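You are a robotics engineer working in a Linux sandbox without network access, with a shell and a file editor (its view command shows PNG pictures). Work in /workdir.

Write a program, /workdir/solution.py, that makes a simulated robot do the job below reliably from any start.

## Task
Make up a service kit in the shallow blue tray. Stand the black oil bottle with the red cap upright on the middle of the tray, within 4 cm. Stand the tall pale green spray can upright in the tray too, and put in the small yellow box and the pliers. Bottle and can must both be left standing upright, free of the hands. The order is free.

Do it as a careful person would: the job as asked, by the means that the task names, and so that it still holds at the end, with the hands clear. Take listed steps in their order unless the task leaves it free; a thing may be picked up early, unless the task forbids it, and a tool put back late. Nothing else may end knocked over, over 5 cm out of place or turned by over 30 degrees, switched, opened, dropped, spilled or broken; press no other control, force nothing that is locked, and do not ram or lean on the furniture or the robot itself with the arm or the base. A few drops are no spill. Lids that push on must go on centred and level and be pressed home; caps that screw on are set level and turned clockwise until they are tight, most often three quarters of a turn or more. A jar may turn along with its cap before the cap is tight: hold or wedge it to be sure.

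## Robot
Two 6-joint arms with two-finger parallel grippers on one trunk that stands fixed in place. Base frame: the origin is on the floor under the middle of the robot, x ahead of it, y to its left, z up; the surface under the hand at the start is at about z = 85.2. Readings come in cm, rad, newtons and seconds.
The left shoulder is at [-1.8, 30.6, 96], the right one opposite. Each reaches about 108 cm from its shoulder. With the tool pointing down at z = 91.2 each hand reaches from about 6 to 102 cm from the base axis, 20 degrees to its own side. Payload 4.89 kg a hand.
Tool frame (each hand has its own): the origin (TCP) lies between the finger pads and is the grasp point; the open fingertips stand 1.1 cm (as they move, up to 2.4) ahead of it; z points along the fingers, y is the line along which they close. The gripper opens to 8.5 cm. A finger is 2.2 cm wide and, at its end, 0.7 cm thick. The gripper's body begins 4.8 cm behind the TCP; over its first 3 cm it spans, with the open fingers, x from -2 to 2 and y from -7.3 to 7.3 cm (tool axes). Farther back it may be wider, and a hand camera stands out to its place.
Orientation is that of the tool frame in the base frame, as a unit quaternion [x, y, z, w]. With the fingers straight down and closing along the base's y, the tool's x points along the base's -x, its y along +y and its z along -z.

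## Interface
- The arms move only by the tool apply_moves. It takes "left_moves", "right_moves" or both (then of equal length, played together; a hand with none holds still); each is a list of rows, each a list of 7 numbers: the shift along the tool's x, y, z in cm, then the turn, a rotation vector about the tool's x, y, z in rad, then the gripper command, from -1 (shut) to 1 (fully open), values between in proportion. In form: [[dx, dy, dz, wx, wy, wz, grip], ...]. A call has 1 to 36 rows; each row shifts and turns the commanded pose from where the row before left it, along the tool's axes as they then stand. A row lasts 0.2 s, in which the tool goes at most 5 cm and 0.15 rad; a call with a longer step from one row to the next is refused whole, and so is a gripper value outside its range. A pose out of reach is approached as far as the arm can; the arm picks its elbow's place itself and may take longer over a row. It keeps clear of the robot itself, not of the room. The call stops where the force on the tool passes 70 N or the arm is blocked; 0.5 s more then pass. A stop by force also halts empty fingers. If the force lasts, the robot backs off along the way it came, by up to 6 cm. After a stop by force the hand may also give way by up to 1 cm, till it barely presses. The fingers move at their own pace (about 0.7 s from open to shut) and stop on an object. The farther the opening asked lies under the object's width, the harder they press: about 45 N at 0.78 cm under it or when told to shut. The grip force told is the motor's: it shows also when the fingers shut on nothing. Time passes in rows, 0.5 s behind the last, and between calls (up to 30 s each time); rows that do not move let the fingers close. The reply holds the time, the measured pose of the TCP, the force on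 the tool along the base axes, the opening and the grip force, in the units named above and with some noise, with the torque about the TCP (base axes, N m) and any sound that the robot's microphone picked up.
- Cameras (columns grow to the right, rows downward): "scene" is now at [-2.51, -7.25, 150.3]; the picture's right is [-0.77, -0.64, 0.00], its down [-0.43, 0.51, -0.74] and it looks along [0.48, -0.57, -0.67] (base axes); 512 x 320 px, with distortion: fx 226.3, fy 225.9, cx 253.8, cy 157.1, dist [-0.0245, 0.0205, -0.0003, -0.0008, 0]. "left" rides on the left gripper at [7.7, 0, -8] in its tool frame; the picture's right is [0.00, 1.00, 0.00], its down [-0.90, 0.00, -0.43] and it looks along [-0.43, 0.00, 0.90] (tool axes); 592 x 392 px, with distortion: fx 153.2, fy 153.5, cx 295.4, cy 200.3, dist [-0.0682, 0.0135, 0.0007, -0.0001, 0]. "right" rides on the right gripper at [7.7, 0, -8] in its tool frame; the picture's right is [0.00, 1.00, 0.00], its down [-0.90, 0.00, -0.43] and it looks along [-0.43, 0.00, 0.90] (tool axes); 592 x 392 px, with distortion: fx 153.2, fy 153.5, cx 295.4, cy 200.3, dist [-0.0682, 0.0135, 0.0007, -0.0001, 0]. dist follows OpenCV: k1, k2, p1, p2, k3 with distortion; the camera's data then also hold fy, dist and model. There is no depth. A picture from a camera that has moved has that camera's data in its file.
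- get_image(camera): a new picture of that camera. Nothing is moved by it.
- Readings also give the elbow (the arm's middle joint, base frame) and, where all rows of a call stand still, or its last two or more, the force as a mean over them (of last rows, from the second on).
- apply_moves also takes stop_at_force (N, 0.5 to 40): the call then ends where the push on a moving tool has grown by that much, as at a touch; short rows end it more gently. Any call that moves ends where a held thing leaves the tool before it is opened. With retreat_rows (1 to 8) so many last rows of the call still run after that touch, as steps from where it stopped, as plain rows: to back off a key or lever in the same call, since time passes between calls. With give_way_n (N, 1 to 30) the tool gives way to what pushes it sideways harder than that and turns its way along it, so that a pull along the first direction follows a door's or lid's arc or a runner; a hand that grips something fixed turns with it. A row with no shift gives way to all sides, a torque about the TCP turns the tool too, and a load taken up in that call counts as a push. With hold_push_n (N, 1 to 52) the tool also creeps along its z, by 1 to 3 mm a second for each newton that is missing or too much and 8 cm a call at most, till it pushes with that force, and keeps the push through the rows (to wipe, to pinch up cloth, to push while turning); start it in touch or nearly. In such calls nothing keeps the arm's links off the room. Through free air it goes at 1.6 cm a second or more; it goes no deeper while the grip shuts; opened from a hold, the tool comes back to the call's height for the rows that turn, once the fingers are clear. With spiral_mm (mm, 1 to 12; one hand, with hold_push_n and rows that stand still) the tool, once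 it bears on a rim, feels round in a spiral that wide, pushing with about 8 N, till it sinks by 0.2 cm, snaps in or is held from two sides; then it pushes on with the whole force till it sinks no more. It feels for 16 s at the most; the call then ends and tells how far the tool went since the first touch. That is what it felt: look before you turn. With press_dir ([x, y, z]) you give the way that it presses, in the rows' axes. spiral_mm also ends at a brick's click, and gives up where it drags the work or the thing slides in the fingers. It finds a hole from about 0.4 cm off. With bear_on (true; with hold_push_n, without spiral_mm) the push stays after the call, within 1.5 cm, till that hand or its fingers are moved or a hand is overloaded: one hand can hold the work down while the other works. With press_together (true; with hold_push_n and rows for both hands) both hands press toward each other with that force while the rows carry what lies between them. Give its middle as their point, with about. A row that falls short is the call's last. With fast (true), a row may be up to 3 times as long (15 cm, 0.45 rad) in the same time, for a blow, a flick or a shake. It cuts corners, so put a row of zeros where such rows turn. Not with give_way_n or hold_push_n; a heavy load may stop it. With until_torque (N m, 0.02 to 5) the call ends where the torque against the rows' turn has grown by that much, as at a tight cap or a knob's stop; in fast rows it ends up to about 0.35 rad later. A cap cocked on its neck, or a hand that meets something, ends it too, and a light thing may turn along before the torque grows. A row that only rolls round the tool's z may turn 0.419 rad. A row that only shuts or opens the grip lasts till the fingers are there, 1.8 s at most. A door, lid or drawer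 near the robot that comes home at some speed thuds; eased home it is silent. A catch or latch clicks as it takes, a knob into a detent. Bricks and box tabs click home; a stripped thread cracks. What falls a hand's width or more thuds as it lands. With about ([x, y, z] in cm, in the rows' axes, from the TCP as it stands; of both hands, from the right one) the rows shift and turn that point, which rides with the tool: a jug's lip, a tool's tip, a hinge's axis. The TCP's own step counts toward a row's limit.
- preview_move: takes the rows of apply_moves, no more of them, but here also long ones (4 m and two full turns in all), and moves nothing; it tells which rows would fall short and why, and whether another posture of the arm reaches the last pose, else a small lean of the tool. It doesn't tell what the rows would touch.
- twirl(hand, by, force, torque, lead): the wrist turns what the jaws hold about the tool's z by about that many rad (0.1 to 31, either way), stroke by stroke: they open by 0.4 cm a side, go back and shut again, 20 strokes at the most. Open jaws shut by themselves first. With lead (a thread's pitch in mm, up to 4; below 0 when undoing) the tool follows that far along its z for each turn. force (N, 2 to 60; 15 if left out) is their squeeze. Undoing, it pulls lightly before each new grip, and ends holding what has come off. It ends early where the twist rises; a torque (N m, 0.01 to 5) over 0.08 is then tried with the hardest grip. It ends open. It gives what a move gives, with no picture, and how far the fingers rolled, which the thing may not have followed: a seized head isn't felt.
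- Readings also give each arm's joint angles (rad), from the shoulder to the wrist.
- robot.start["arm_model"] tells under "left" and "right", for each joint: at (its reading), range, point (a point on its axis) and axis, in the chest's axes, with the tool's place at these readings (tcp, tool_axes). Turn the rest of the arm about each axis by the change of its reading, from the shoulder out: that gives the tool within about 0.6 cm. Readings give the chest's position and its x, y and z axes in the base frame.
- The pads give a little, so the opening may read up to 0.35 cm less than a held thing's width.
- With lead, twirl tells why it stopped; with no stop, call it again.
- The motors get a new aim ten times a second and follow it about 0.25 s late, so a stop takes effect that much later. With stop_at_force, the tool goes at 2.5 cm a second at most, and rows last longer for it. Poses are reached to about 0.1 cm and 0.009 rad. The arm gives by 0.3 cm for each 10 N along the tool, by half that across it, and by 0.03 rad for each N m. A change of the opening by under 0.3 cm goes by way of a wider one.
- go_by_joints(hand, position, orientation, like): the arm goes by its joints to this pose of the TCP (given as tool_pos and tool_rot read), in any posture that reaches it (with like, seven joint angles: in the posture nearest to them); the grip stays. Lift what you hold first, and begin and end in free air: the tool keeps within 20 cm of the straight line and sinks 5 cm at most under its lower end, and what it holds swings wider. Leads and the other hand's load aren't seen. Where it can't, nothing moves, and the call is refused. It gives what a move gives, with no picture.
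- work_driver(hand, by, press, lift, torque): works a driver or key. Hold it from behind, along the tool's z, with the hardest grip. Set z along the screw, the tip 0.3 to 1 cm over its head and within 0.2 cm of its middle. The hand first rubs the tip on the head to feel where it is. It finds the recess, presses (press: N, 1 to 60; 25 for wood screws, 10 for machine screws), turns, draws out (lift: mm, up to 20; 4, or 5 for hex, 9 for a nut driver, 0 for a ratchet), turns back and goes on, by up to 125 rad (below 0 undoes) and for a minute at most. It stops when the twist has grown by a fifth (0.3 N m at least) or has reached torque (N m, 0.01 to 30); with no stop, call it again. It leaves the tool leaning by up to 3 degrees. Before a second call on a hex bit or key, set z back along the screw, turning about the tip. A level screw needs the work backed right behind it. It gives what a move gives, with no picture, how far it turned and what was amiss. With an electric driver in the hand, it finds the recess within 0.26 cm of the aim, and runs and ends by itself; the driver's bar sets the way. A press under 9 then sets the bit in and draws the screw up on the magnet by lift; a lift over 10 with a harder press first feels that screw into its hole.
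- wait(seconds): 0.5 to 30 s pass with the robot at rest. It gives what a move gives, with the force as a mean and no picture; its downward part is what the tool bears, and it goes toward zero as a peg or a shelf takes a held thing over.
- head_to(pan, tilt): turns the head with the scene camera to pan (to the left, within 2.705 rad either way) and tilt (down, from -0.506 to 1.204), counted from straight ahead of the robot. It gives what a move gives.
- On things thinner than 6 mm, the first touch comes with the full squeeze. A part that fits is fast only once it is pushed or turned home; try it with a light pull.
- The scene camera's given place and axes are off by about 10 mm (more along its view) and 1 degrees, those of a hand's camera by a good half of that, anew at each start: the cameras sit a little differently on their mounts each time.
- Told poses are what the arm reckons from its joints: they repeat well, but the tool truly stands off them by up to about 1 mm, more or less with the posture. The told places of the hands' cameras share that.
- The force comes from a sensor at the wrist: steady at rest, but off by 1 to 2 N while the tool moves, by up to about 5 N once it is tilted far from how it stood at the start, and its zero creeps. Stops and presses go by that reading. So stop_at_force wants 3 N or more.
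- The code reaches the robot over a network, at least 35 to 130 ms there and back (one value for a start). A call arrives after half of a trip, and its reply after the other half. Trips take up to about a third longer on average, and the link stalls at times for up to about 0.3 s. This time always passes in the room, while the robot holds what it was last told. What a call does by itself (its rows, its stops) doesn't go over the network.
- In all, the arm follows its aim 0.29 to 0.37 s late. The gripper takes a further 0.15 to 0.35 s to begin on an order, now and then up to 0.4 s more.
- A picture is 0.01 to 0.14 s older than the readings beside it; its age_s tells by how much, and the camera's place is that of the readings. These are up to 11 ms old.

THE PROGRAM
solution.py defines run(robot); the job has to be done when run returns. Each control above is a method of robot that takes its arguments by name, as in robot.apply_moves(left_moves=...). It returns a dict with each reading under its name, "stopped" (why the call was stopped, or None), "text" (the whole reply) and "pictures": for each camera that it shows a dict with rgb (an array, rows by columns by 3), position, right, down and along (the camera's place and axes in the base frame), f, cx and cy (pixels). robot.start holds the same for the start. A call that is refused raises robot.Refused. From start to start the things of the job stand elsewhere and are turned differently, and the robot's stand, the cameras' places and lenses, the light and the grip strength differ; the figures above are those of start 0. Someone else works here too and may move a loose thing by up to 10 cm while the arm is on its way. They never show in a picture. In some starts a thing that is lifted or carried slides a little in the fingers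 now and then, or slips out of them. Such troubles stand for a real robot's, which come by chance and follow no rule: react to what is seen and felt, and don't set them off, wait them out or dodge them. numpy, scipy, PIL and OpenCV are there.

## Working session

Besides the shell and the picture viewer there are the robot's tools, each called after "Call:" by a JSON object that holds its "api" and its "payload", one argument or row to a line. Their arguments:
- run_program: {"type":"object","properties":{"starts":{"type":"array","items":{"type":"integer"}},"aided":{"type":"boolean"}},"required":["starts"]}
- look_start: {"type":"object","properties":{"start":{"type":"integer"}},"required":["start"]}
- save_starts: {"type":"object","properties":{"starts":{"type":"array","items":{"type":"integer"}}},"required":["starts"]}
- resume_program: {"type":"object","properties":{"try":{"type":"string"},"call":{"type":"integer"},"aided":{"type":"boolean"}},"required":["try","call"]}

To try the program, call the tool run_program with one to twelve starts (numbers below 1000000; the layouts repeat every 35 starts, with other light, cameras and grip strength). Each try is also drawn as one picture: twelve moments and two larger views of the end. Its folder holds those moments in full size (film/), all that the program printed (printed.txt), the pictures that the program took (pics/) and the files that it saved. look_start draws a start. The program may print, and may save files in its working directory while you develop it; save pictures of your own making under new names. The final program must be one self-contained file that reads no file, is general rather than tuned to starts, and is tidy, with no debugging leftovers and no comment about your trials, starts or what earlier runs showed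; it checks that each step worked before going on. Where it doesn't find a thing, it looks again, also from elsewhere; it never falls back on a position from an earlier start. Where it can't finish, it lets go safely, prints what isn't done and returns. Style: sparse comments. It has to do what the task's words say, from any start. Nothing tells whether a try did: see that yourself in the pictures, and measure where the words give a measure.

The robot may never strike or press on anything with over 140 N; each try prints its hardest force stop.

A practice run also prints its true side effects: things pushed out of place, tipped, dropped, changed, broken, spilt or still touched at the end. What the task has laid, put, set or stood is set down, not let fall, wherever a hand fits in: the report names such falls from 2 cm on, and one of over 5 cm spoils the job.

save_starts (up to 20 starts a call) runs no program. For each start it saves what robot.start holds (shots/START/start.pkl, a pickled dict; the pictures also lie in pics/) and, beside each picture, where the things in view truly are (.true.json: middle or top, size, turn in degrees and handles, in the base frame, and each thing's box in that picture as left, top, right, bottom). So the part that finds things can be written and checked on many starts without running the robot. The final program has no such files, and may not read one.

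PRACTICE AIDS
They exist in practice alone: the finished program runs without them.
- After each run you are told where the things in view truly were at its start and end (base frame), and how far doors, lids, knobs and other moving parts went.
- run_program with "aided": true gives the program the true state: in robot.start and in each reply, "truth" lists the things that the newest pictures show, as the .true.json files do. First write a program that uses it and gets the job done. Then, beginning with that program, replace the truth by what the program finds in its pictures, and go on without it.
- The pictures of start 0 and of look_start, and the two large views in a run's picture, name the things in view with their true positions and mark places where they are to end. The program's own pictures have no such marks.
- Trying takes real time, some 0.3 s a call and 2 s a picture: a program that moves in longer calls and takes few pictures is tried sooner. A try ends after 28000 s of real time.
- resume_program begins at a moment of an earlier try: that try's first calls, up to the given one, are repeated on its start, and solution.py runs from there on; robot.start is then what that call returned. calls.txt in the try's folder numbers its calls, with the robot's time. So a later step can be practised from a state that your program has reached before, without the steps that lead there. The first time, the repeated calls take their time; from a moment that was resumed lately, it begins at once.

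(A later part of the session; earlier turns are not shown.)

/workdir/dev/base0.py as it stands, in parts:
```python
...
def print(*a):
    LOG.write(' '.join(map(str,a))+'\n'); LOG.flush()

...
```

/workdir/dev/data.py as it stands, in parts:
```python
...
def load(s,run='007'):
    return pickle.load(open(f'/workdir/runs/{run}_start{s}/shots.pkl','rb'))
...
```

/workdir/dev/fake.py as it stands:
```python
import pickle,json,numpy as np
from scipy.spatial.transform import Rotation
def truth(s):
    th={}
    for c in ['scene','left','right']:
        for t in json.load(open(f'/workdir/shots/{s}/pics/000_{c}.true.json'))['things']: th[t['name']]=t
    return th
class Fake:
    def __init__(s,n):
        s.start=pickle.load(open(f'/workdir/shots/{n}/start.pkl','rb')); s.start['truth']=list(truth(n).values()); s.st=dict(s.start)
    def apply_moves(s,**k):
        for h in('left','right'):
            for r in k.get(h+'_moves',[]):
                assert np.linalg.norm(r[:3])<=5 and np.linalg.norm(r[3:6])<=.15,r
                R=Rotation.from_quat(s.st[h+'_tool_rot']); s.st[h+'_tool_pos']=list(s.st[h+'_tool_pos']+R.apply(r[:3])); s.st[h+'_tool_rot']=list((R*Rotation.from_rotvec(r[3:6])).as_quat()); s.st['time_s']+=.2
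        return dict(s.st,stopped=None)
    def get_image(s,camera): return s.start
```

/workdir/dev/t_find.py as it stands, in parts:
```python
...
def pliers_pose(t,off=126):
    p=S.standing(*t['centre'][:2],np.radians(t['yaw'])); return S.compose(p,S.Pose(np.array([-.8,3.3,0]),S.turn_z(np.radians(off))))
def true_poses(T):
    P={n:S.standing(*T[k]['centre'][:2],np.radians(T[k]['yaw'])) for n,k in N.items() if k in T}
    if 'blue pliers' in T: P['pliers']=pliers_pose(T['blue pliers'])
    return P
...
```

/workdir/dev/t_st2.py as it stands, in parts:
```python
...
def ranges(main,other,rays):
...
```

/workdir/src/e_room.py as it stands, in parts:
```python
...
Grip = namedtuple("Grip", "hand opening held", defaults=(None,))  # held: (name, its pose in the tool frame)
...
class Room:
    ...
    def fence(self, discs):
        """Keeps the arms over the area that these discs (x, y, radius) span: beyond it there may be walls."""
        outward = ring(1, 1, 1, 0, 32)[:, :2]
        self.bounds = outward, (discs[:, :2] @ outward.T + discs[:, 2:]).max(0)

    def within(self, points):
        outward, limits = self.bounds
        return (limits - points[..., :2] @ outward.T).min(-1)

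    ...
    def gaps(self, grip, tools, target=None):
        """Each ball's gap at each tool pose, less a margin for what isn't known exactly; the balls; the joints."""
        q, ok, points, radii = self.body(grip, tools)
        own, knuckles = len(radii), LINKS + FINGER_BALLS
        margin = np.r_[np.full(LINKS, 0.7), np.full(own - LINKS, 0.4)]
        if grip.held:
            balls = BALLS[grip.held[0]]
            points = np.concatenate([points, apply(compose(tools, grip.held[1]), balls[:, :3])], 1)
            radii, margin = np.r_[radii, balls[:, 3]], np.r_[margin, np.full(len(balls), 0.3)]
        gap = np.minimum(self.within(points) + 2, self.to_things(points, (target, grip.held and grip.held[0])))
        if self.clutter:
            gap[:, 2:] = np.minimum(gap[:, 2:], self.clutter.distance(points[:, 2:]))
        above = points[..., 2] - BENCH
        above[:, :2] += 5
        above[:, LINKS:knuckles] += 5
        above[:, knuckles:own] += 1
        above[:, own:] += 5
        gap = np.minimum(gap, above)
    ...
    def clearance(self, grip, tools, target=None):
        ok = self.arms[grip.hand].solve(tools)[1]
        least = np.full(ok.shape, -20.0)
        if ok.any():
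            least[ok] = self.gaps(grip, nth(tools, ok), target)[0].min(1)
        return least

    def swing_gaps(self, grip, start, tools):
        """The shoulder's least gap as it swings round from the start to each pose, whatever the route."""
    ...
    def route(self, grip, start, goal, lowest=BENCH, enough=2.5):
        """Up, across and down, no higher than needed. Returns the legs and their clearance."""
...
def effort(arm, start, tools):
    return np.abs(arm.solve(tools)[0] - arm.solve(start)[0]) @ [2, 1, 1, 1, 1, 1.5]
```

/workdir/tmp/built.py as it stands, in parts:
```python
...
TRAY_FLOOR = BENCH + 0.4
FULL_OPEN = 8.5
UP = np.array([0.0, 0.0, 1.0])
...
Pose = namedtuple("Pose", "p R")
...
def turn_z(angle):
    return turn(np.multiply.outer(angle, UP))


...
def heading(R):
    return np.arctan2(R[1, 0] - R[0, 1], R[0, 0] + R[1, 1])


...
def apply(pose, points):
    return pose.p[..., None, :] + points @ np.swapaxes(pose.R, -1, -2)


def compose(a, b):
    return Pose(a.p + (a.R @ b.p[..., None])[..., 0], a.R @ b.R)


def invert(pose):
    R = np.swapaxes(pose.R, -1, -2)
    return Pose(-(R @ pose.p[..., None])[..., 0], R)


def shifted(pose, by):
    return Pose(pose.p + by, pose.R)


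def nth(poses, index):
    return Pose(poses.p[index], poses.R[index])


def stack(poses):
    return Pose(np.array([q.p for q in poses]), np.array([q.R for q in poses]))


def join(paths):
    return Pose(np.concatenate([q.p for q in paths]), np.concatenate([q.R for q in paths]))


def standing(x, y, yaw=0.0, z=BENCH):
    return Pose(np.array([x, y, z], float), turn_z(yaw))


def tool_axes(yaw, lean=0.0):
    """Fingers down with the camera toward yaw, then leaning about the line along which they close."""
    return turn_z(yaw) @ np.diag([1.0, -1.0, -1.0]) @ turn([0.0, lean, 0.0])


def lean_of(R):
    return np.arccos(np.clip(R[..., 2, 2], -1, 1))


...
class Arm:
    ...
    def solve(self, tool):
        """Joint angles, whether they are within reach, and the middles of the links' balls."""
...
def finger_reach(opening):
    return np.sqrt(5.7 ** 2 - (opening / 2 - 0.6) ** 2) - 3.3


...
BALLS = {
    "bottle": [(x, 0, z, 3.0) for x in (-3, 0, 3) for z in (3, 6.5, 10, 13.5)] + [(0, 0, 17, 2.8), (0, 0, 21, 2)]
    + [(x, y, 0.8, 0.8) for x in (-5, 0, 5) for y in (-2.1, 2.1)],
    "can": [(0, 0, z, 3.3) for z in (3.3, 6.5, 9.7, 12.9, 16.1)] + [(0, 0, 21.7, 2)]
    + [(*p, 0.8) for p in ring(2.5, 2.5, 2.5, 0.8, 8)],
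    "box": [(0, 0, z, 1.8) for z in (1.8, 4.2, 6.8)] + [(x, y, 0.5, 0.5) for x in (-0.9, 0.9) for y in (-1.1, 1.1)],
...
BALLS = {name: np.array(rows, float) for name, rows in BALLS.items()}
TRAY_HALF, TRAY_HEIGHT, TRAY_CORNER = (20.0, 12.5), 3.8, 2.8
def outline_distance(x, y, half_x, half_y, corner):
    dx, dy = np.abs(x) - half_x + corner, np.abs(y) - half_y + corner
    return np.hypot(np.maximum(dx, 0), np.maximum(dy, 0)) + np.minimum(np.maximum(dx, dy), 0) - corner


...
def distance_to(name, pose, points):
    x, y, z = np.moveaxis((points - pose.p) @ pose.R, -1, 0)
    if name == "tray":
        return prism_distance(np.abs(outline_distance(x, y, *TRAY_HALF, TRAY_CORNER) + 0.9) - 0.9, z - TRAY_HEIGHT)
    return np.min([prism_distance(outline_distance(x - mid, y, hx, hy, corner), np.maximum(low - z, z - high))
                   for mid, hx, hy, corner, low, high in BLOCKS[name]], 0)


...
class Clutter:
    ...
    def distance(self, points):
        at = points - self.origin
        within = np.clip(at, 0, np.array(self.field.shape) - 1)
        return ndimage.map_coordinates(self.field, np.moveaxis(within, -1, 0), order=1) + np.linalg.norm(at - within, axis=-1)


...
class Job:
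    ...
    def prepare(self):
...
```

View /workdir/v/m.png

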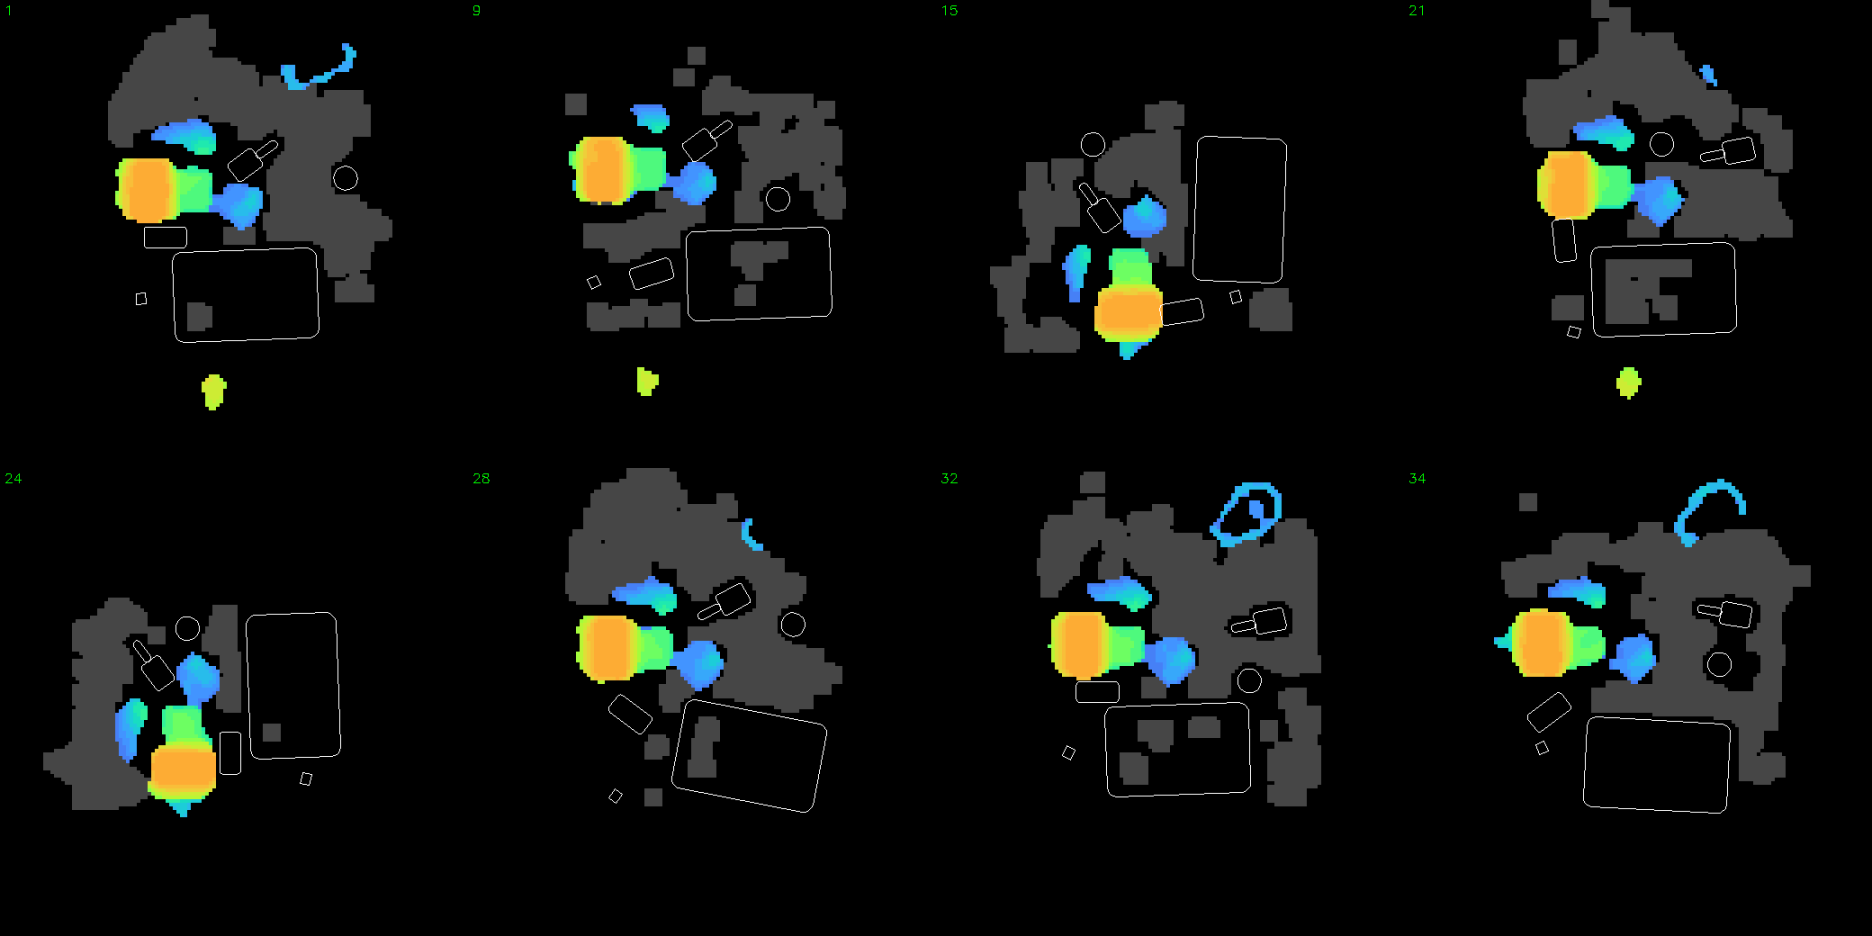

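```bash
cd /workdir && cat > src/f_plan.py <<'E'


# ---------------------------------------------------------------- grips and places

HOVER = 7.0
WIDTH = {"bottle": 4.0, "can": 6.5, "box": 2.8, "pliers": 2.1}
APPROACH = {"bottle": 7.2, "can": FULL_OPEN, "box": 6.4, "pliers": 5.0}
RELEASE = {"bottle": 6.2, "can": FULL_OPEN, "box": 5.2, "pliers": 3.8}
MIDDLE = {"bottle": (0, 0, 9), "can": (0, 0, 10), "box": (0, 0, 4.25), "pliers": (-3, 0, 0.6)}
ALL_ROUND = np.arange(24) * np.pi / 12

Plan = namedtuple("Plan", "tool legs gap merit")


def backed(tools, by):
    return Pose(tools.p - by * tools.R[..., 2], tools.R)


def grips(name, pose):
    """Tool poses that take hold of the thing, and how much each is disliked."""
    if name == "bottle":
        rows = [((0, 0, 21.3), yaw, lean, 0.012 * abs(lean)) for yaw in ALL_ROUND for lean in range(-60, 61, 15)]
    elif name == "can":
        rows = [((0, 0, height), yaw, side * lean, cost) for yaw in ALL_ROUND for side in (1, -1)
                for height, lean, cost in ((16.8, 55, 0.3), (15.5, 65, 0), (14.5, 78, 0.2))]
    elif name == "box" and lean_of(pose.R) < 0.5:
        rows = [((0, 0, 6.2), yaw, lean, 0.012 * abs(lean)) for yaw in ALL_ROUND[::6] for lean in range(-60, 61, 15)]
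    else:
        long_axis = pose.R[:, 2 if name == "box" else 0]
        point = apply(pose, np.array([(0.3, 0, 0) if name == "pliers" else MIDDLE[name]]))[0]
        pose = standing(*point[:2], np.arctan2(long_axis[1], long_axis[0]), apply(pose, BALLS[name][:, :3])[:, 2].min() - 0.7)
        rows = [((0, 0, 0.15 + finger_reach(WIDTH[name]) * np.cos(np.radians(lean)) + 1.1 * np.sin(np.radians(abs(lean)))),
                 yaw, lean, 0.04 * abs(lean)) for yaw in (0, np.pi) for lean in range(-40, 41, 10)]
    tools = stack([Pose(np.array(point, float), tool_axes(yaw, np.radians(lean))) for point, yaw, lean, _ in rows])
    return compose(pose, tools), np.array([row[3] for row in rows])


def in_tray(name, pose, tray):
    """How far the thing keeps within the tray's walls."""
    x, y, _ = np.moveaxis(apply(compose(invert(tray), pose), BALLS[name][:, :3]), -1, 0)
    return (-outline_distance(x, y, *TRAY_HALF, TRAY_CORNER) - 1.0 - BALLS[name][:, 3]).min(-1)


def is_done(name, things):
    if name not in things or "tray" not in things:
        return False
    pose, tray = things[name], things["tray"]
    if name == "bottle" and np.linalg.norm((pose.p - tray.p)[:2]) > 2.8:
        return False
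    return in_tray(name, pose, tray) > -0.8 and (name in ("box", "pliers") or lean_of(pose.R) < 0.1)


def places(room, name, pose):
    """Poses for the thing in the tray, turned about the vertical from pose, and how much each is disliked."""
    tray = room.things["tray"]
    if name == "bottle":
        spots = np.array([(0, 0, 0), (1.5, 0, 0), (-1.5, 0, 0), (0, 1.5, 0), (0, -1.5, 0)])
        costs = np.linalg.norm(spots, axis=1)
    else:
        spots = np.array([(side * x, y, 0) for side in (1, -1) for x in (10.5, 12, 13.5, 15) for y in (-7, -5, -2.5, 0, 2.5, 5, 7)])
        costs = np.zeros(len(spots))
    spots = apply(tray, spots)
    for other in {"bottle", "can"} & set(room.things) - {name}:
        if name != "pliers" and not is_done(other, room.things):
            lane = np.linspace(room.things[other].p, tray.p, 20)
            costs += 0.12 * np.clip(14 - np.linalg.norm(spots[:, None] - lane, axis=-1).min(1), 0, None)
    spots, costs = np.repeat(spots, 24, 0), np.repeat(costs, 24)
    R = np.tile(turn_z(ALL_ROUND + heading(tray.R) - (heading(pose.R) if name != "can" else 0)), (len(spots) // 24, 1, 1)) @ pose.R
    p = spots - (R @ MIDDLE[name]) * [1, 1, 0]
    p[:, 2] = TRAY_FLOOR - ((pose.R @ BALLS[name][:, :3].T)[2] - BALLS[name][:, 3]).min()
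    poses = Pose(p, R)
    keep = in_tray(name, poses, tray) > 0.9
    if name != "bottle":
        balls = apply(poses, BALLS[name][:, :3])
        off_middle = (np.linalg.norm((balls - tray.p)[..., :2], axis=-1) - BALLS[name][:, 3]).min(1)
        keep &= off_middle > 7.5
        costs = costs + 0.25 * np.clip(10 - off_middle, 0, None)
    return nth(poses, keep), costs[keep]


def strain(arm, tools):
    """Dislike of postures near the ends of the arm's reach and of its joints' ranges."""
    q = arm.solve(tools)[0]
    return np.clip(0.3 - np.minimum(q - arm.LOW, arm.HIGH - q), 0, None).sum(-1) * 4


def worth(gaps):
    return np.where(gaps > 0, 2.2 * np.sqrt(np.clip(gaps, 0, 2.5)), 5 * gaps - 1)


def rank_places(room, grip, start):
    """Tool poses that set the held thing down, best first; their gaps and merits."""
    name, in_hand = grip.held
    arm = room.arms[grip.hand]
    poses, costs = places(room, name, compose(start, in_hand))
    tools = compose(poses, invert(in_hand))
    swing = room.swing_gaps(grip, start, tools)
    keep = arm.solve(tools)[1] & arm.solve(backed(tools, HOVER))[1] & (swing > -0.5)
    tools, costs, swing = nth(tools, keep), costs[keep], swing[keep]
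    gaps = np.minimum(room.clearance(grip._replace(opening=RELEASE[name]), tools), swing + 1)
    gaps = np.minimum(gaps, room.clearance(Grip(grip.hand, RELEASE[name]), backed(tools, HOVER), name))
    merits = worth(gaps) - costs - 0.06 * effort(arm, start, tools) - strain(arm, tools)
    order = np.argsort(-merits)
    return nth(tools, order), gaps[order], merits[order]


def plan_carry(room, grip, start, tries=4):
    tools, gaps, merits = rank_places(room, grip, start)
    best = None
    for i in range(min(tries, len(gaps))):
        if best and best.merit > merits[i] - 0.4:
            break
        goal = shifted(nth(tools, i), 2.5 * UP)
        legs, gap = room.route(grip, start, goal, enough=1.0)
        if legs:
            height = legs[1].p[0, 2] - tools.p[i, 2]
            merit = merits[i] - 0.1 * max(height - 5, 0) + 3 * min(gap - 1, 0)
            if not best or merit > best.merit:
                best = Plan(nth(tools, i), legs, min(gap, gaps[i]), merit)
    return best


def plan_pick(room, hand, start, name):
    """The grip from which the thing can best be brought to a place in the tray, with the route to above it."""
    arm, pose, empty = room.arms[hand], room.things[name], Grip(hand, APPROACH[name])
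    tools, costs = grips(name, pose)
    gaps = np.min([room.clearance(empty, backed(tools, by), name) for by in (0, HOVER / 2, HOVER)]
                  + [room.swing_gaps(empty, start, backed(tools, HOVER)) + 0.5], 0)
    merits = worth(gaps) - costs - 0.04 * effort(arm, start, tools) - strain(arm, tools)
    options = []
    for i in np.argsort(-merits):
        if gaps[i] < -1 or (len(options) > 3 and merits[i] + 3.3 < sorted(o[0] for o in options)[-3]) or len(options) > 30:
            break
        grip = Grip(hand, WIDTH[name], (name, compose(invert(nth(tools, i)), pose)))
        place_merits = rank_places(room, grip, nth(tools, i))[2]
        if len(place_merits):
            options.append((merits[i] + place_merits[0], i, grip))
    best = None
    for promise, i, grip in sorted(options, reverse=True)[:5]:
        if best and best.merit > promise - 0.5:
            break
        tool = nth(tools, i)
        legs, gap = room.route(empty, start, backed(tool, HOVER))
        carry = gap > 0 and plan_carry(room, grip, shifted(tool, UP), tries=2)
        if carry and (not best or merits[i] + carry.merit > best.merit):
            best = Plan(tool, legs, min(gaps[i], gap, carry.gap), merits[i] + carry.merit)
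    return best
E
python - <<'E'
s=open('/workdir/src/e_room.py').read()
s=s.replace("gap = np.minimum(self.within(points) + 2, self.to_things","gap = np.minimum(self.within(points), self.to_things")
open('/workdir/src/e_room.py','w').write(s)
E
cat > dev/t_plan.py <<'E'
from t_find import *
import fake,copy
CL=pickle.load(open('/workdir/tmp/clutter.pkl','rb'))
def setup(s):
    r=fake.Fake(s); T=fake.truth(s); P=true_poses(T)
    if s==15: P['pliers']=pliers_pose(dict(centre=[90,38,0],yaw=-90))
    if s in (15,24): c=CL[s]
    else:
        c=copy.copy(CL[34]); sh=np.array([0,T['sliding vice jaw']['centre'][1]+24.3,0]); c.origin=c.origin+sh; c.bench=c.bench+sh[:2]
    j=S.Job(r); j.take_stock=lambda v:None; j.room.things=P; j.prepare(); j.room.clutter=c
    j.room.fence(np.concatenate([j.known_free,[(*p.p[:2],15) for p in P.values()],np.c_[c.bench,np.full(len(c.bench),5)]]))
    return j
def desc(t): return 'lean %3.0f dir %4.0f'%(np.degrees(np.arctan2(t.R[2,0],-t.R[2,2])),np.degrees(np.arctan2(-t.R[0,1],t.R[1,1]))+180 )
def sim(j,verbose=True):
    room=j.room; start=j.tool(); out=[]; todo=['box','pliers','can','bottle']; worst=9
    while todo:
        t=time.time(); plans=[]
        for n in todo:
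            p=S.plan_pick(room,j.hand,start,n)
            if p: plans.append((p.gap,n,p))
            if p and p.gap>.5: break
        if not plans: out.append('NO PLAN %s'%todo); worst=-9; break
        _,n,p=max(plans); todo.remove(n); g=S.Grip(j.hand,S.WIDTH[n],(n,S.compose(S.invert(p.tool),room.things[n])))
        c=S.plan_carry(room,g,S.shifted(p.tool,S.UP)); room.things[n]=S.compose(c.tool,g.held[1]); start=S.backed(c.tool,S.HOVER)
        loc=room.things['tray'].R.T@(S.apply(room.things[n],np.array([S.MIDDLE[n]]))[0]-room.things['tray'].p); worst=min(worst,p.gap)
        out.append('%s g%.1f l%.0f h%.0f (%.0f,%.0f) %.0fs'%(n[:3],p.gap,np.degrees(np.arctan2(p.tool.R[2,0],-p.tool.R[2,2])),c.legs[1].p[0,2]-c.tool.p[2],loc[0],loc[1],time.time()-t))
    return worst,' | '.join(out)
if __name__=='__main__':
    for s in map(int,sys.argv[1:]): print(s,sim(setup(s))[1],flush=True)
E
cd dev; export OMP_NUM_THREADS=1; (timeout 550 python t_plan.py $(seq 0 17) > ../tmp/p1.txt 2>&1 &  sleep 2; timeout 550 python t_plan.py $(seq 18 34) > ../tmp/p2.txt 2>&1; wait); cat ../tmp/p1.txt ../tmp/p2.txt
```

```text
0 box g0.9 l45 h6 (13,5) 3s | can g1.9 l55 h6 (-12,-5) 3s | bot g1.2 l30 h6 (0,0) 3s | pli g0.0 l10 h12 (14,0) 2s
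1 box g1.5 l30 h6 (13,3) 1s | can g1.9 l65 h6 (-12,-5) 3s | bot g1.2 l30 h6 (0,0) 1s | pli g-0.2 l0 h12 (13,-2) 1s
2 pli g1.2 l20 h9 (10,-0) 3s | can g1.3 l-55 h6 (-12,-5) 5s | box g0.8 l-45 h6 (15,-5) 2s | bot g1.2 l30 h6 (0,0) 2s
3 box g1.9 l30 h6 (12,5) 2s | can g1.9 l-55 h6 (-12,-5) 2s | bot g1.2 l30 h6 (0,0) 1s | pli g-0.1 l0 h16 (12,-3) 5s
4 box g1.1 l0 h6 (12,-3) 4s | pli g0.9 l10 h9 (-11,-3) 1s | can g1.8 l65 h6 (12,5) 4s | bot g1.2 l30 h6 (0,0) 2s
5 box g1.5 l45 h6 (12,-5) 3s | pli g1.2 l-10 h9 (-11,0) 1s | can g1.9 l-65 h6 (12,5) 5s | bot g1.9 l0 h6 (0,0) 1s
6 box g1.9 l45 h6 (12,5) 2s | can g1.2 l-55 h6 (-12,-5) 3s | pli g-0.1 l0 h6 (10,-5) 3s | bot g-0.2 l-15 h6 (-0,-2) 1s
7 box g1.0 l30 h6 (12,5) 4s | can g1.9 l-55 h6 (-12,-5) 9s | bot g1.2 l30 h6 (0,0) 1s | pli g0.1 l30 h21 (12,-3) 2s
8 pli g1.2 l30 h9 (10,0) 2s | box g1.1 l60 h6 (-13,-5) 2s | can g1.6 l65 h12 (-12,3) 8s | bot g1.2 l30 h6 (0,0) 1s
9 box g1.0 l30 h6 (14,2) 5s | pli g1.2 l0 h9 (-10,0) 1s | can g1.2 l-55 h6 (12,-5) 4s | bot g1.9 l15 h6 (0,0) 1s
10 box g1.1 l45 h9 (-12,0) 2s | pli g1.3 l20 h16 (10,0) 3s | bot g1.2 l30 h6 (0,0) 6s | can g0.1 l65 h6 (-13,-7) 3s
11 box g1.0 l15 h6 (12,5) 3s | can g1.0 l65 h6 (-12,-5) 4s | bot g1.2 l30 h6 (0,0) 1s | pli g-0.1 l0 h9 (12,-3) 4s
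12 box g1.1 l45 h6 (13,3) 2s | can g1.9 l65 h6 (-12,-5) 5s | bot g1.2 l30 h6 (0,0) 2s | pli g0.3 l30 h21 (13,-2) 2s
13 pli g1.2 l-20 h9 (10,0) 1s | can g1.9 l-55 h6 (-12,-5) 2s | bot g1.9 l-30 h6 (-0,0) 1s | box g0.9 l-30 h5 (13,7) 3s
14 box g1.0 l30 h6 (12,5) 4s | pli g0.9 l-10 h9 (-11,-3) 2s | can g1.5 l55 h6 (12,-3) 5s | bot g0.9 l30 h5 (0,0) 7s
15 box g1.9 l30 h6 (12,5) 1s | can g1.9 l-55 h6 (12,-5) 3s | bot g-0.2 l45 h9 (0,0) 8s | pli g-2.4 l10 h16 (15,2) 5s
16 box g1.2 l0 h6 (-12,5) 1s | pli g1.5 l30 h6 (10,0) 1s | can g1.9 l65 h6 (-12,-5) 4s | bot g1.2 l-15 h12 (0,0) 6s
17 box g1.3 l45 h6 (-14,-5) 2s | can g1.1 l65 h6 (12,5) 4s | bot g1.2 l45 h6 (0,0) 1s | pli g0.2 l0 h12 (-12,-0) 1s
18 pli g0.7 l40 h9 (10,0) 5s | can g1.4 l65 h6 (-12,-5) 6s | bot g1.2 l15 h6 (0,0) 4s | box g1.1 l15 h6 (13,7) 4s
19 box g1.6 l15 h6 (-12,-5) 2s | pli g0.9 l0 h9 (11,2) 1s | can g1.3 l55 h6 (-12,5) 5s | bot g-0.5 l15 h9 (0,0) 8s
20 box g0.6 l-15 h6 (12,5) 2s | pli g0.9 l30 h9 (-10,-0) 2s | can g1.9 l65 h6 (12,-3) 4s | bot g0.3 l30 h5 (0,0) 9s
21 box g1.0 l30 h6 (12,5) 2s | can g1.9 l55 h6 (-12,-5) 2s | bot g1.2 l30 h6 (0,0) 2s | pli g-0.1 l10 h16 (14,0) 4s
22 box g1.9 l30 h6 (13,3) 2s | can g1.9 l55 h6 (-12,-5) 2s | bot g1.2 l30 h6 (0,0) 2s | pli g-0.2 l0 h12 (13,-2) 1s
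23 box g1.0 l-15 h6 (12,5) 2s | can g1.9 l-65 h6 (-12,-5) 5s | bot g1.2 l30 h6 (0,0) 1s | pli g-0.2 l0 h9 (12,-3) 3s
24 box g1.9 l0 h6 (12,5) 2s | can g1.9 l-55 h6 (-12,-5) 2s | bot g1.2 l-15 h6 (0,0) 1s | pli g0.0 l10 h16 (14,0) 1s
25 pli g1.2 l-20 h9 (10,0) 3s | box g0.7 l-30 h6 (13,7) 2s | can g1.9 l-65 h6 (-12,-5) 3s | bot g1.2 l30 h6 (0,0) 1s
26 box g0.7 l30 h7 (12,5) 2s | pli g0.9 l30 h16 (-10,-0) 2s | can g1.9 l65 h6 (12,-5) 4s | bot g-0.4 l30 h9 (0,0) 8s
27 pli g1.3 l0 h9 (10,0) 2s | can g1.9 l-55 h6 (-12,-5) 4s | bot g1.2 l30 h6 (0,0) 3s | box g1.1 l0 h6 (15,-5) 3s
28 box g1.0 l45 h6 (12,5) 3s | pli g1.4 l0 h7 (-10,-0) 1s | can g1.9 l55 h6 (12,-5) 8s | bot g2.6 l0 h21 (0,0) 7s
29 box g1.9 l30 h6 (-12,5) 2s | pli g1.2 l-10 h9 (10,0) 1s | can g1.9 l-65 h6 (-12,-5) 3s | bot g1.2 l0 h6 (0,0) 1s
30 box g1.0 l30 h6 (12,-5) 3s | pli g1.2 l20 h9 (-11,0) 1s | can g1.9 l-65 h6 (12,5) 5s | bot g1.2 l0 h6 (0,0) 1s
31 box g1.9 l15 h6 (-13,2) 5s | pli g0.9 l-10 h9 (11,0) 1s | can g1.9 l-65 h6 (-12,-5) 7s | bot g1.2 l0 h6 (0,0) 1s
32 box g1.0 l30 h6 (12,5) 3s | can g1.9 l65 h6 (-12,-5) 5s | bot g1.2 l30 h6 (0,0) 1s | pli g-0.1 l10 h21 (14,0) 4s
33 box g1.0 l45 h6 (-14,-5) 4s | pli g1.3 l0 h9 (11,-0) 1s | can g1.9 l-55 h6 (-12,2) 7s | bot g0.7 l0 h21 (0,0) 9s
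34 can g1.6 l65 h6 (12,5) 5s | bot g1.9 l45 h6 (0,0) 4s | box g1.9 l30 h6 (10,-5) 1s | pli g-0.5 l40 h6 (-11,-2) 0s
```

```bash
cd /workdir && cat > dev/t_why.py <<'E'
from t_plan import *
def why(room,grip,tools,target=None):
    if tools.p.ndim==1: tools=S.stack([tools])
    g,pts,q=room.gaps(grip,tools,target); i,b=np.unravel_index(g.argmin(),g.shape); p=pts[i,b]
    d={n:S.distance_to(n,P,p) for n,P in room.things.items() if not(grip.held and n==grip.held[0])}; d['clutter']=room.clutter.distance(p[None])[0]; d['bench']=p[2]-S.BENCH; d['fence']=room.within(p)
    return 'gap %.1f step %d/%d ball %d at %s %s'%(g.min(),i,len(g),b,np.round(p),[(k,round(float(v),1)) for k,v in sorted(d.items(),key=lambda x:x[1])[:2]])
def explain(j,n,start):
    room=j.room; p=S.plan_pick(room,j.hand,start,n)
    if not p: print(n,'none'); return start
    e=S.Grip(j.hand,S.APPROACH[n]); g=S.Grip(j.hand,S.WIDTH[n],(n,S.compose(S.invert(p.tool),room.things[n])))
    c=S.plan_carry(room,g,S.shifted(p.tool,S.UP))
    print(n,'gap %.1f'%p.gap,'z',np.round(p.tool.R[:,2],1),'-> z',np.round(c.tool.R[:,2],1),np.round(c.tool.p),'h %.0f'%(c.legs[1].p[0,2]-c.tool.p[2]))
    print('   grasp',why(room,e,S.stack([S.backed(p.tool,b) for b in(0,3.5,7)]),n)); print('   carry',why(room,g,S.join(c.legs))); print('   place',why(room,g._replace(opening=S.RELEASE[n]),c.tool))
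    room.things[n]=S.compose(c.tool,g.held[1]); return S.backed(c.tool,7)
if __name__=='__main__':
  for a in sys.argv[1:]:
    s,o=a.split(':'); j=setup(int(s)); st=j.tool(); print('==',s)
    for k in o: st=explain(j,dict(x='box',p='pliers',c='can',b='bottle')[k],st)
E
cd dev; python t_why.py 1:xp 15:pb 19:xpcb 28:xpcb 26:xpcb 2>&1 | cut -c1-170
```

```text
== 1
box gap 1.5 z [ 0.  -0.5 -0.9] -> z [-0.2 -0.4 -0.9] [ 31. -40.  92.] h 6
   grasp gap 4.6 step 0/3 ball 33 at [ 37. -23.  94.] [('box', 2.6), ('bench', 8.4)]
   carry gap 1.5 step 10/16 ball 4 at [-10. -30. 136.] [('fence', 11.5), ('bench', 50.9)]
   place gap 2.6 step 0/1 ball 60 at [ 30. -39.  86.] [('bench', 0.9), ('tray', 3.4)]
pliers gap 0.2 z [ 0.  0. -1.] -> z [ 0.  0. -1.] [ 39. -44.  88.] h 12
   grasp gap 3.1 step 0/3 ball 0 at [ 12. -29.  96.] [('bench', 10.8), ('tray', 13.1)]
   carry gap -0.3 step 0/33 ball 57 at [ 66. -52.  87.] [('clutter', 0.7), ('bench', 1.7)]
   place gap 0.2 step 0/1 ball 60 at [ 34. -39.  86.] [('bench', 1.1), ('box', 1.2)]
== 15
pliers gap 1.2 z [ 0.  0. -1.] -> z [ 0.  0. -1.] [80.  1. 88.] h 9
   grasp gap 4.1 step 0/3 ball 33 at [96. 36. 90.] [('pliers', 4.2), ('bench', 4.8)]
   carry gap -0.0 step 0/32 ball 57 at [87. 31. 87.] [('clutter', 1.0), ('bench', 1.7)]
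   place gap 1.6 step 0/1 ball 12 at [ 67.  19. 114.] [('clutter', 8.7), ('bottle', 8.7)]
bottle gap 1.2 z [-0.1 -0.7 -0.7] -> z [ 0.2 -0.7 -0.7] [ 90.  -2. 107.] h 6
   grasp gap 2.5 step 0/3 ball 54 at [ 62.  24. 111.] [('clutter', 5.3), ('bottle', 8.7)]
   carry gap -1.1 step 0/25 ball 72 at [63. 19. 87.] [('clutter', -0.0), ('bench', 1.8)]
   place gap 2.9 step 0/1 ball 71 at [86.  1. 86.] [('bench', 1.2), ('pliers', 4.0)]
== 19
box gap 1.6 z [-0.3  0.  -1. ] -> z [-0.2  0.1 -1. ] [ 28. -50.  92.] h 6
   grasp gap 3.3 step 2/3 ball 5 at [ -8. -41. 136.] [('fence', 12.0), ('bench', 50.9)]
   carry gap 1.6 step 3/23 ball 5 at [-10. -41. 135.] [('fence', 10.3), ('bench', 50.2)]
   place gap 2.4 step 0/1 ball 24 at [ 29. -47.  91.] [('tray', 3.5), ('bench', 5.4)]
pliers gap 0.9 z [ 0.  0. -1.] -> z [ 0.  0. -1.] [ 38. -72.  88.] h 9
   grasp gap 1.7 step 0/3 ball 14 at [ 59. -70. 112.] [('can', 8.8), ('clutter', 21.0)]
   carry gap -0.3 step 0/30 ball 57 at [ 66. -57.  87.] [('clutter', 0.7), ('bench', 1.7)]
   place gap 0.9 step 0/1 ball 0 at [ 18. -35.  96.] [('bench', 10.8), ('tray', 10.9)]
can gap 1.3 z [ 0.  -0.8 -0.6] -> z [-0.7 -0.4 -0.6] [ 38. -51. 102.] h 6
   grasp gap 3.0 step 0/3 ball 47 at [ 65. -72. 106.] [('can', 2.2), ('clutter', 17.9)]
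   carry gap 1.3 step 13/28 ball 64 at [ 55. -63.  92.] [('clutter', 2.4), ('bench', 6.8)]
   place gap 2.1 step 0/1 ball 57 at [ 38. -51.  89.] [('bench', 3.7), ('tray', 5.7)]
bottle gap -0.5 z [-0.3  0.  -1. ] -> z [-0.2  0.1 -1. ] [ 33. -63. 107.] h 9
   grasp gap 3.6 step 0/3 ball 23 at [ 50. -29. 105.] [('bottle', 1.5), ('clutter', 4.6)]
   carry gap -1.0 step 0/35 ball 72 at [ 54. -32.  87.] [('clutter', 0.1), ('bench', 1.8)]
   place gap 1.8 step 0/1 ball 0 at [ 17. -34.  96.] [('bench', 10.8), ('tray', 11.8)]
== 28
box gap 1.0 z [-0.4 -0.6 -0.7] -> z [-0.6 -0.4 -0.7] [ 30. -58.  92.] h 6
   grasp gap 4.5 step 0/3 ball 48 at [ 21. -29.  95.] [('box', 2.5), ('bench', 10.0)]
   carry gap 1.1 step 13/21 ball 19 at [ 41. -39. 115.] [('bottle', 7.0), ('clutter', 16.6)]
   place gap 2.2 step 0/1 ball 18 at [ 41. -46. 111.] [('bottle', 8.1), ('clutter', 18.3)]
pliers gap 1.4 z [ 0.  0. -1.] -> z [ 0.  0. -1.] [ 34. -80.  88.] h 7
   grasp gap 3.2 step 0/3 ball 55 at [ 70. -53.  97.] [('clutter', 5.7), ('pliers', 11.2)]
   carry gap 1.4 step 13/33 ball 67 at [ 61. -64.  93.] [('clutter', 2.4), ('bench', 8.2)]
   place gap 2.3 step 0/1 ball 57 at [ 25. -84.  86.] [('bench', 1.1), ('tray', 3.3)]
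can gap 1.9 z [ 0.8 -0.1 -0.6] -> z [ 0.   0.8 -0.6] [ 40. -59. 102.] h 6
   grasp gap 3.0 step 0/3 ball 39 at [ 65. -81. 106.] [('can', 2.2), ('bench', 20.9)]
   carry gap 1.9 step 18/27 ball 63 at [ 47. -63.  92.] [('tray', 3.0), ('bench', 6.8)]
   place gap 2.1 step 0/1 ball 57 at [ 40. -59.  89.] [('bench', 3.7), ('tray', 5.7)]
bottle gap 2.6 z [ 0.  0. -1.] -> z [ 0.  0. -1.] [ 33. -70. 107.] h 21
   grasp gap 5.8 step 0/3 ball 33 at [ 43. -41. 109.] [('bottle', 2.9), ('clutter', 13.6)]
   carry gap 1.1 step 26/47 ball 72 at [ 43. -63. 107.] [('can', 2.2), ('box', 17.6)]
   place gap 2.6 step 0/1 ball 71 at [ 29. -74.  86.] [('bench', 1.2), ('pliers', 3.7)]
== 26
box gap 0.7 z [ 0.1 -0.5 -0.9] -> z [-0.4 -0.3 -0.9] [ 29. -41.  92.] h 7
   grasp gap 0.7 step 0/3 ball 22 at [ 41. -25.  91.] [('bottle', 1.7), ('box', 2.4)]
   carry gap 1.2 step 7/21 ball 35 at [ 40. -25. 103.] [('bottle', 3.0), ('clutter', 13.5)]
   place gap 2.6 step 0/1 ball 24 at [ 26. -39.  91.] [('tray', 3.6), ('bench', 5.6)]
pliers gap 0.9 z [-0.3  0.4 -0.9] -> z [-0.4 -0.3 -0.9] [ 37. -62.  88.] h 16
   grasp gap 2.0 step 0/3 ball 11 at [ 57. -69. 117.] [('can', 9.1), ('clutter', 27.6)]
   carry gap -0.3 step 0/43 ball 57 at [ 66. -52.  87.] [('clutter', 0.7), ('bench', 1.7)]
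   place gap 0.9 step 0/1 ball 0 at [ 14. -31.  96.] [('bench', 10.8), ('tray', 10.9)]
can gap 1.9 z [-0.8 -0.5 -0.4] -> z [-0.9 -0.  -0.4] [ 39. -41. 101.] h 6
   grasp gap 2.2 step 0/3 ball 47 at [ 57. -61. 104.] [('can', 2.0), ('clutter', 12.4)]
   carry gap 1.9 step 9/22 ball 64 at [ 46. -56.  92.] [('tray', 3.0), ('bench', 6.8)]
   place gap 2.1 step 0/1 ball 57 at [ 39. -41.  89.] [('bench', 3.7), ('tray', 5.7)]
bottle gap -0.4 z [-0.5  0.1 -0.9] -> z [-0.3 -0.4 -0.9] [ 34. -53. 107.] h 9
   grasp gap 3.4 step 0/3 ball 27 at [ 50. -22. 106.] [('bottle', 2.1), ('clutter', 4.5)]
   carry gap -1.5 step 0/34 ball 75 at [ 54. -26.  87.] [('clutter', -0.4), ('bench', 1.8)]
   place gap 1.7 step 0/1 ball 71 at [ 35. -59.  86.] [('bench', 1.2), ('pliers', 2.8)]
```

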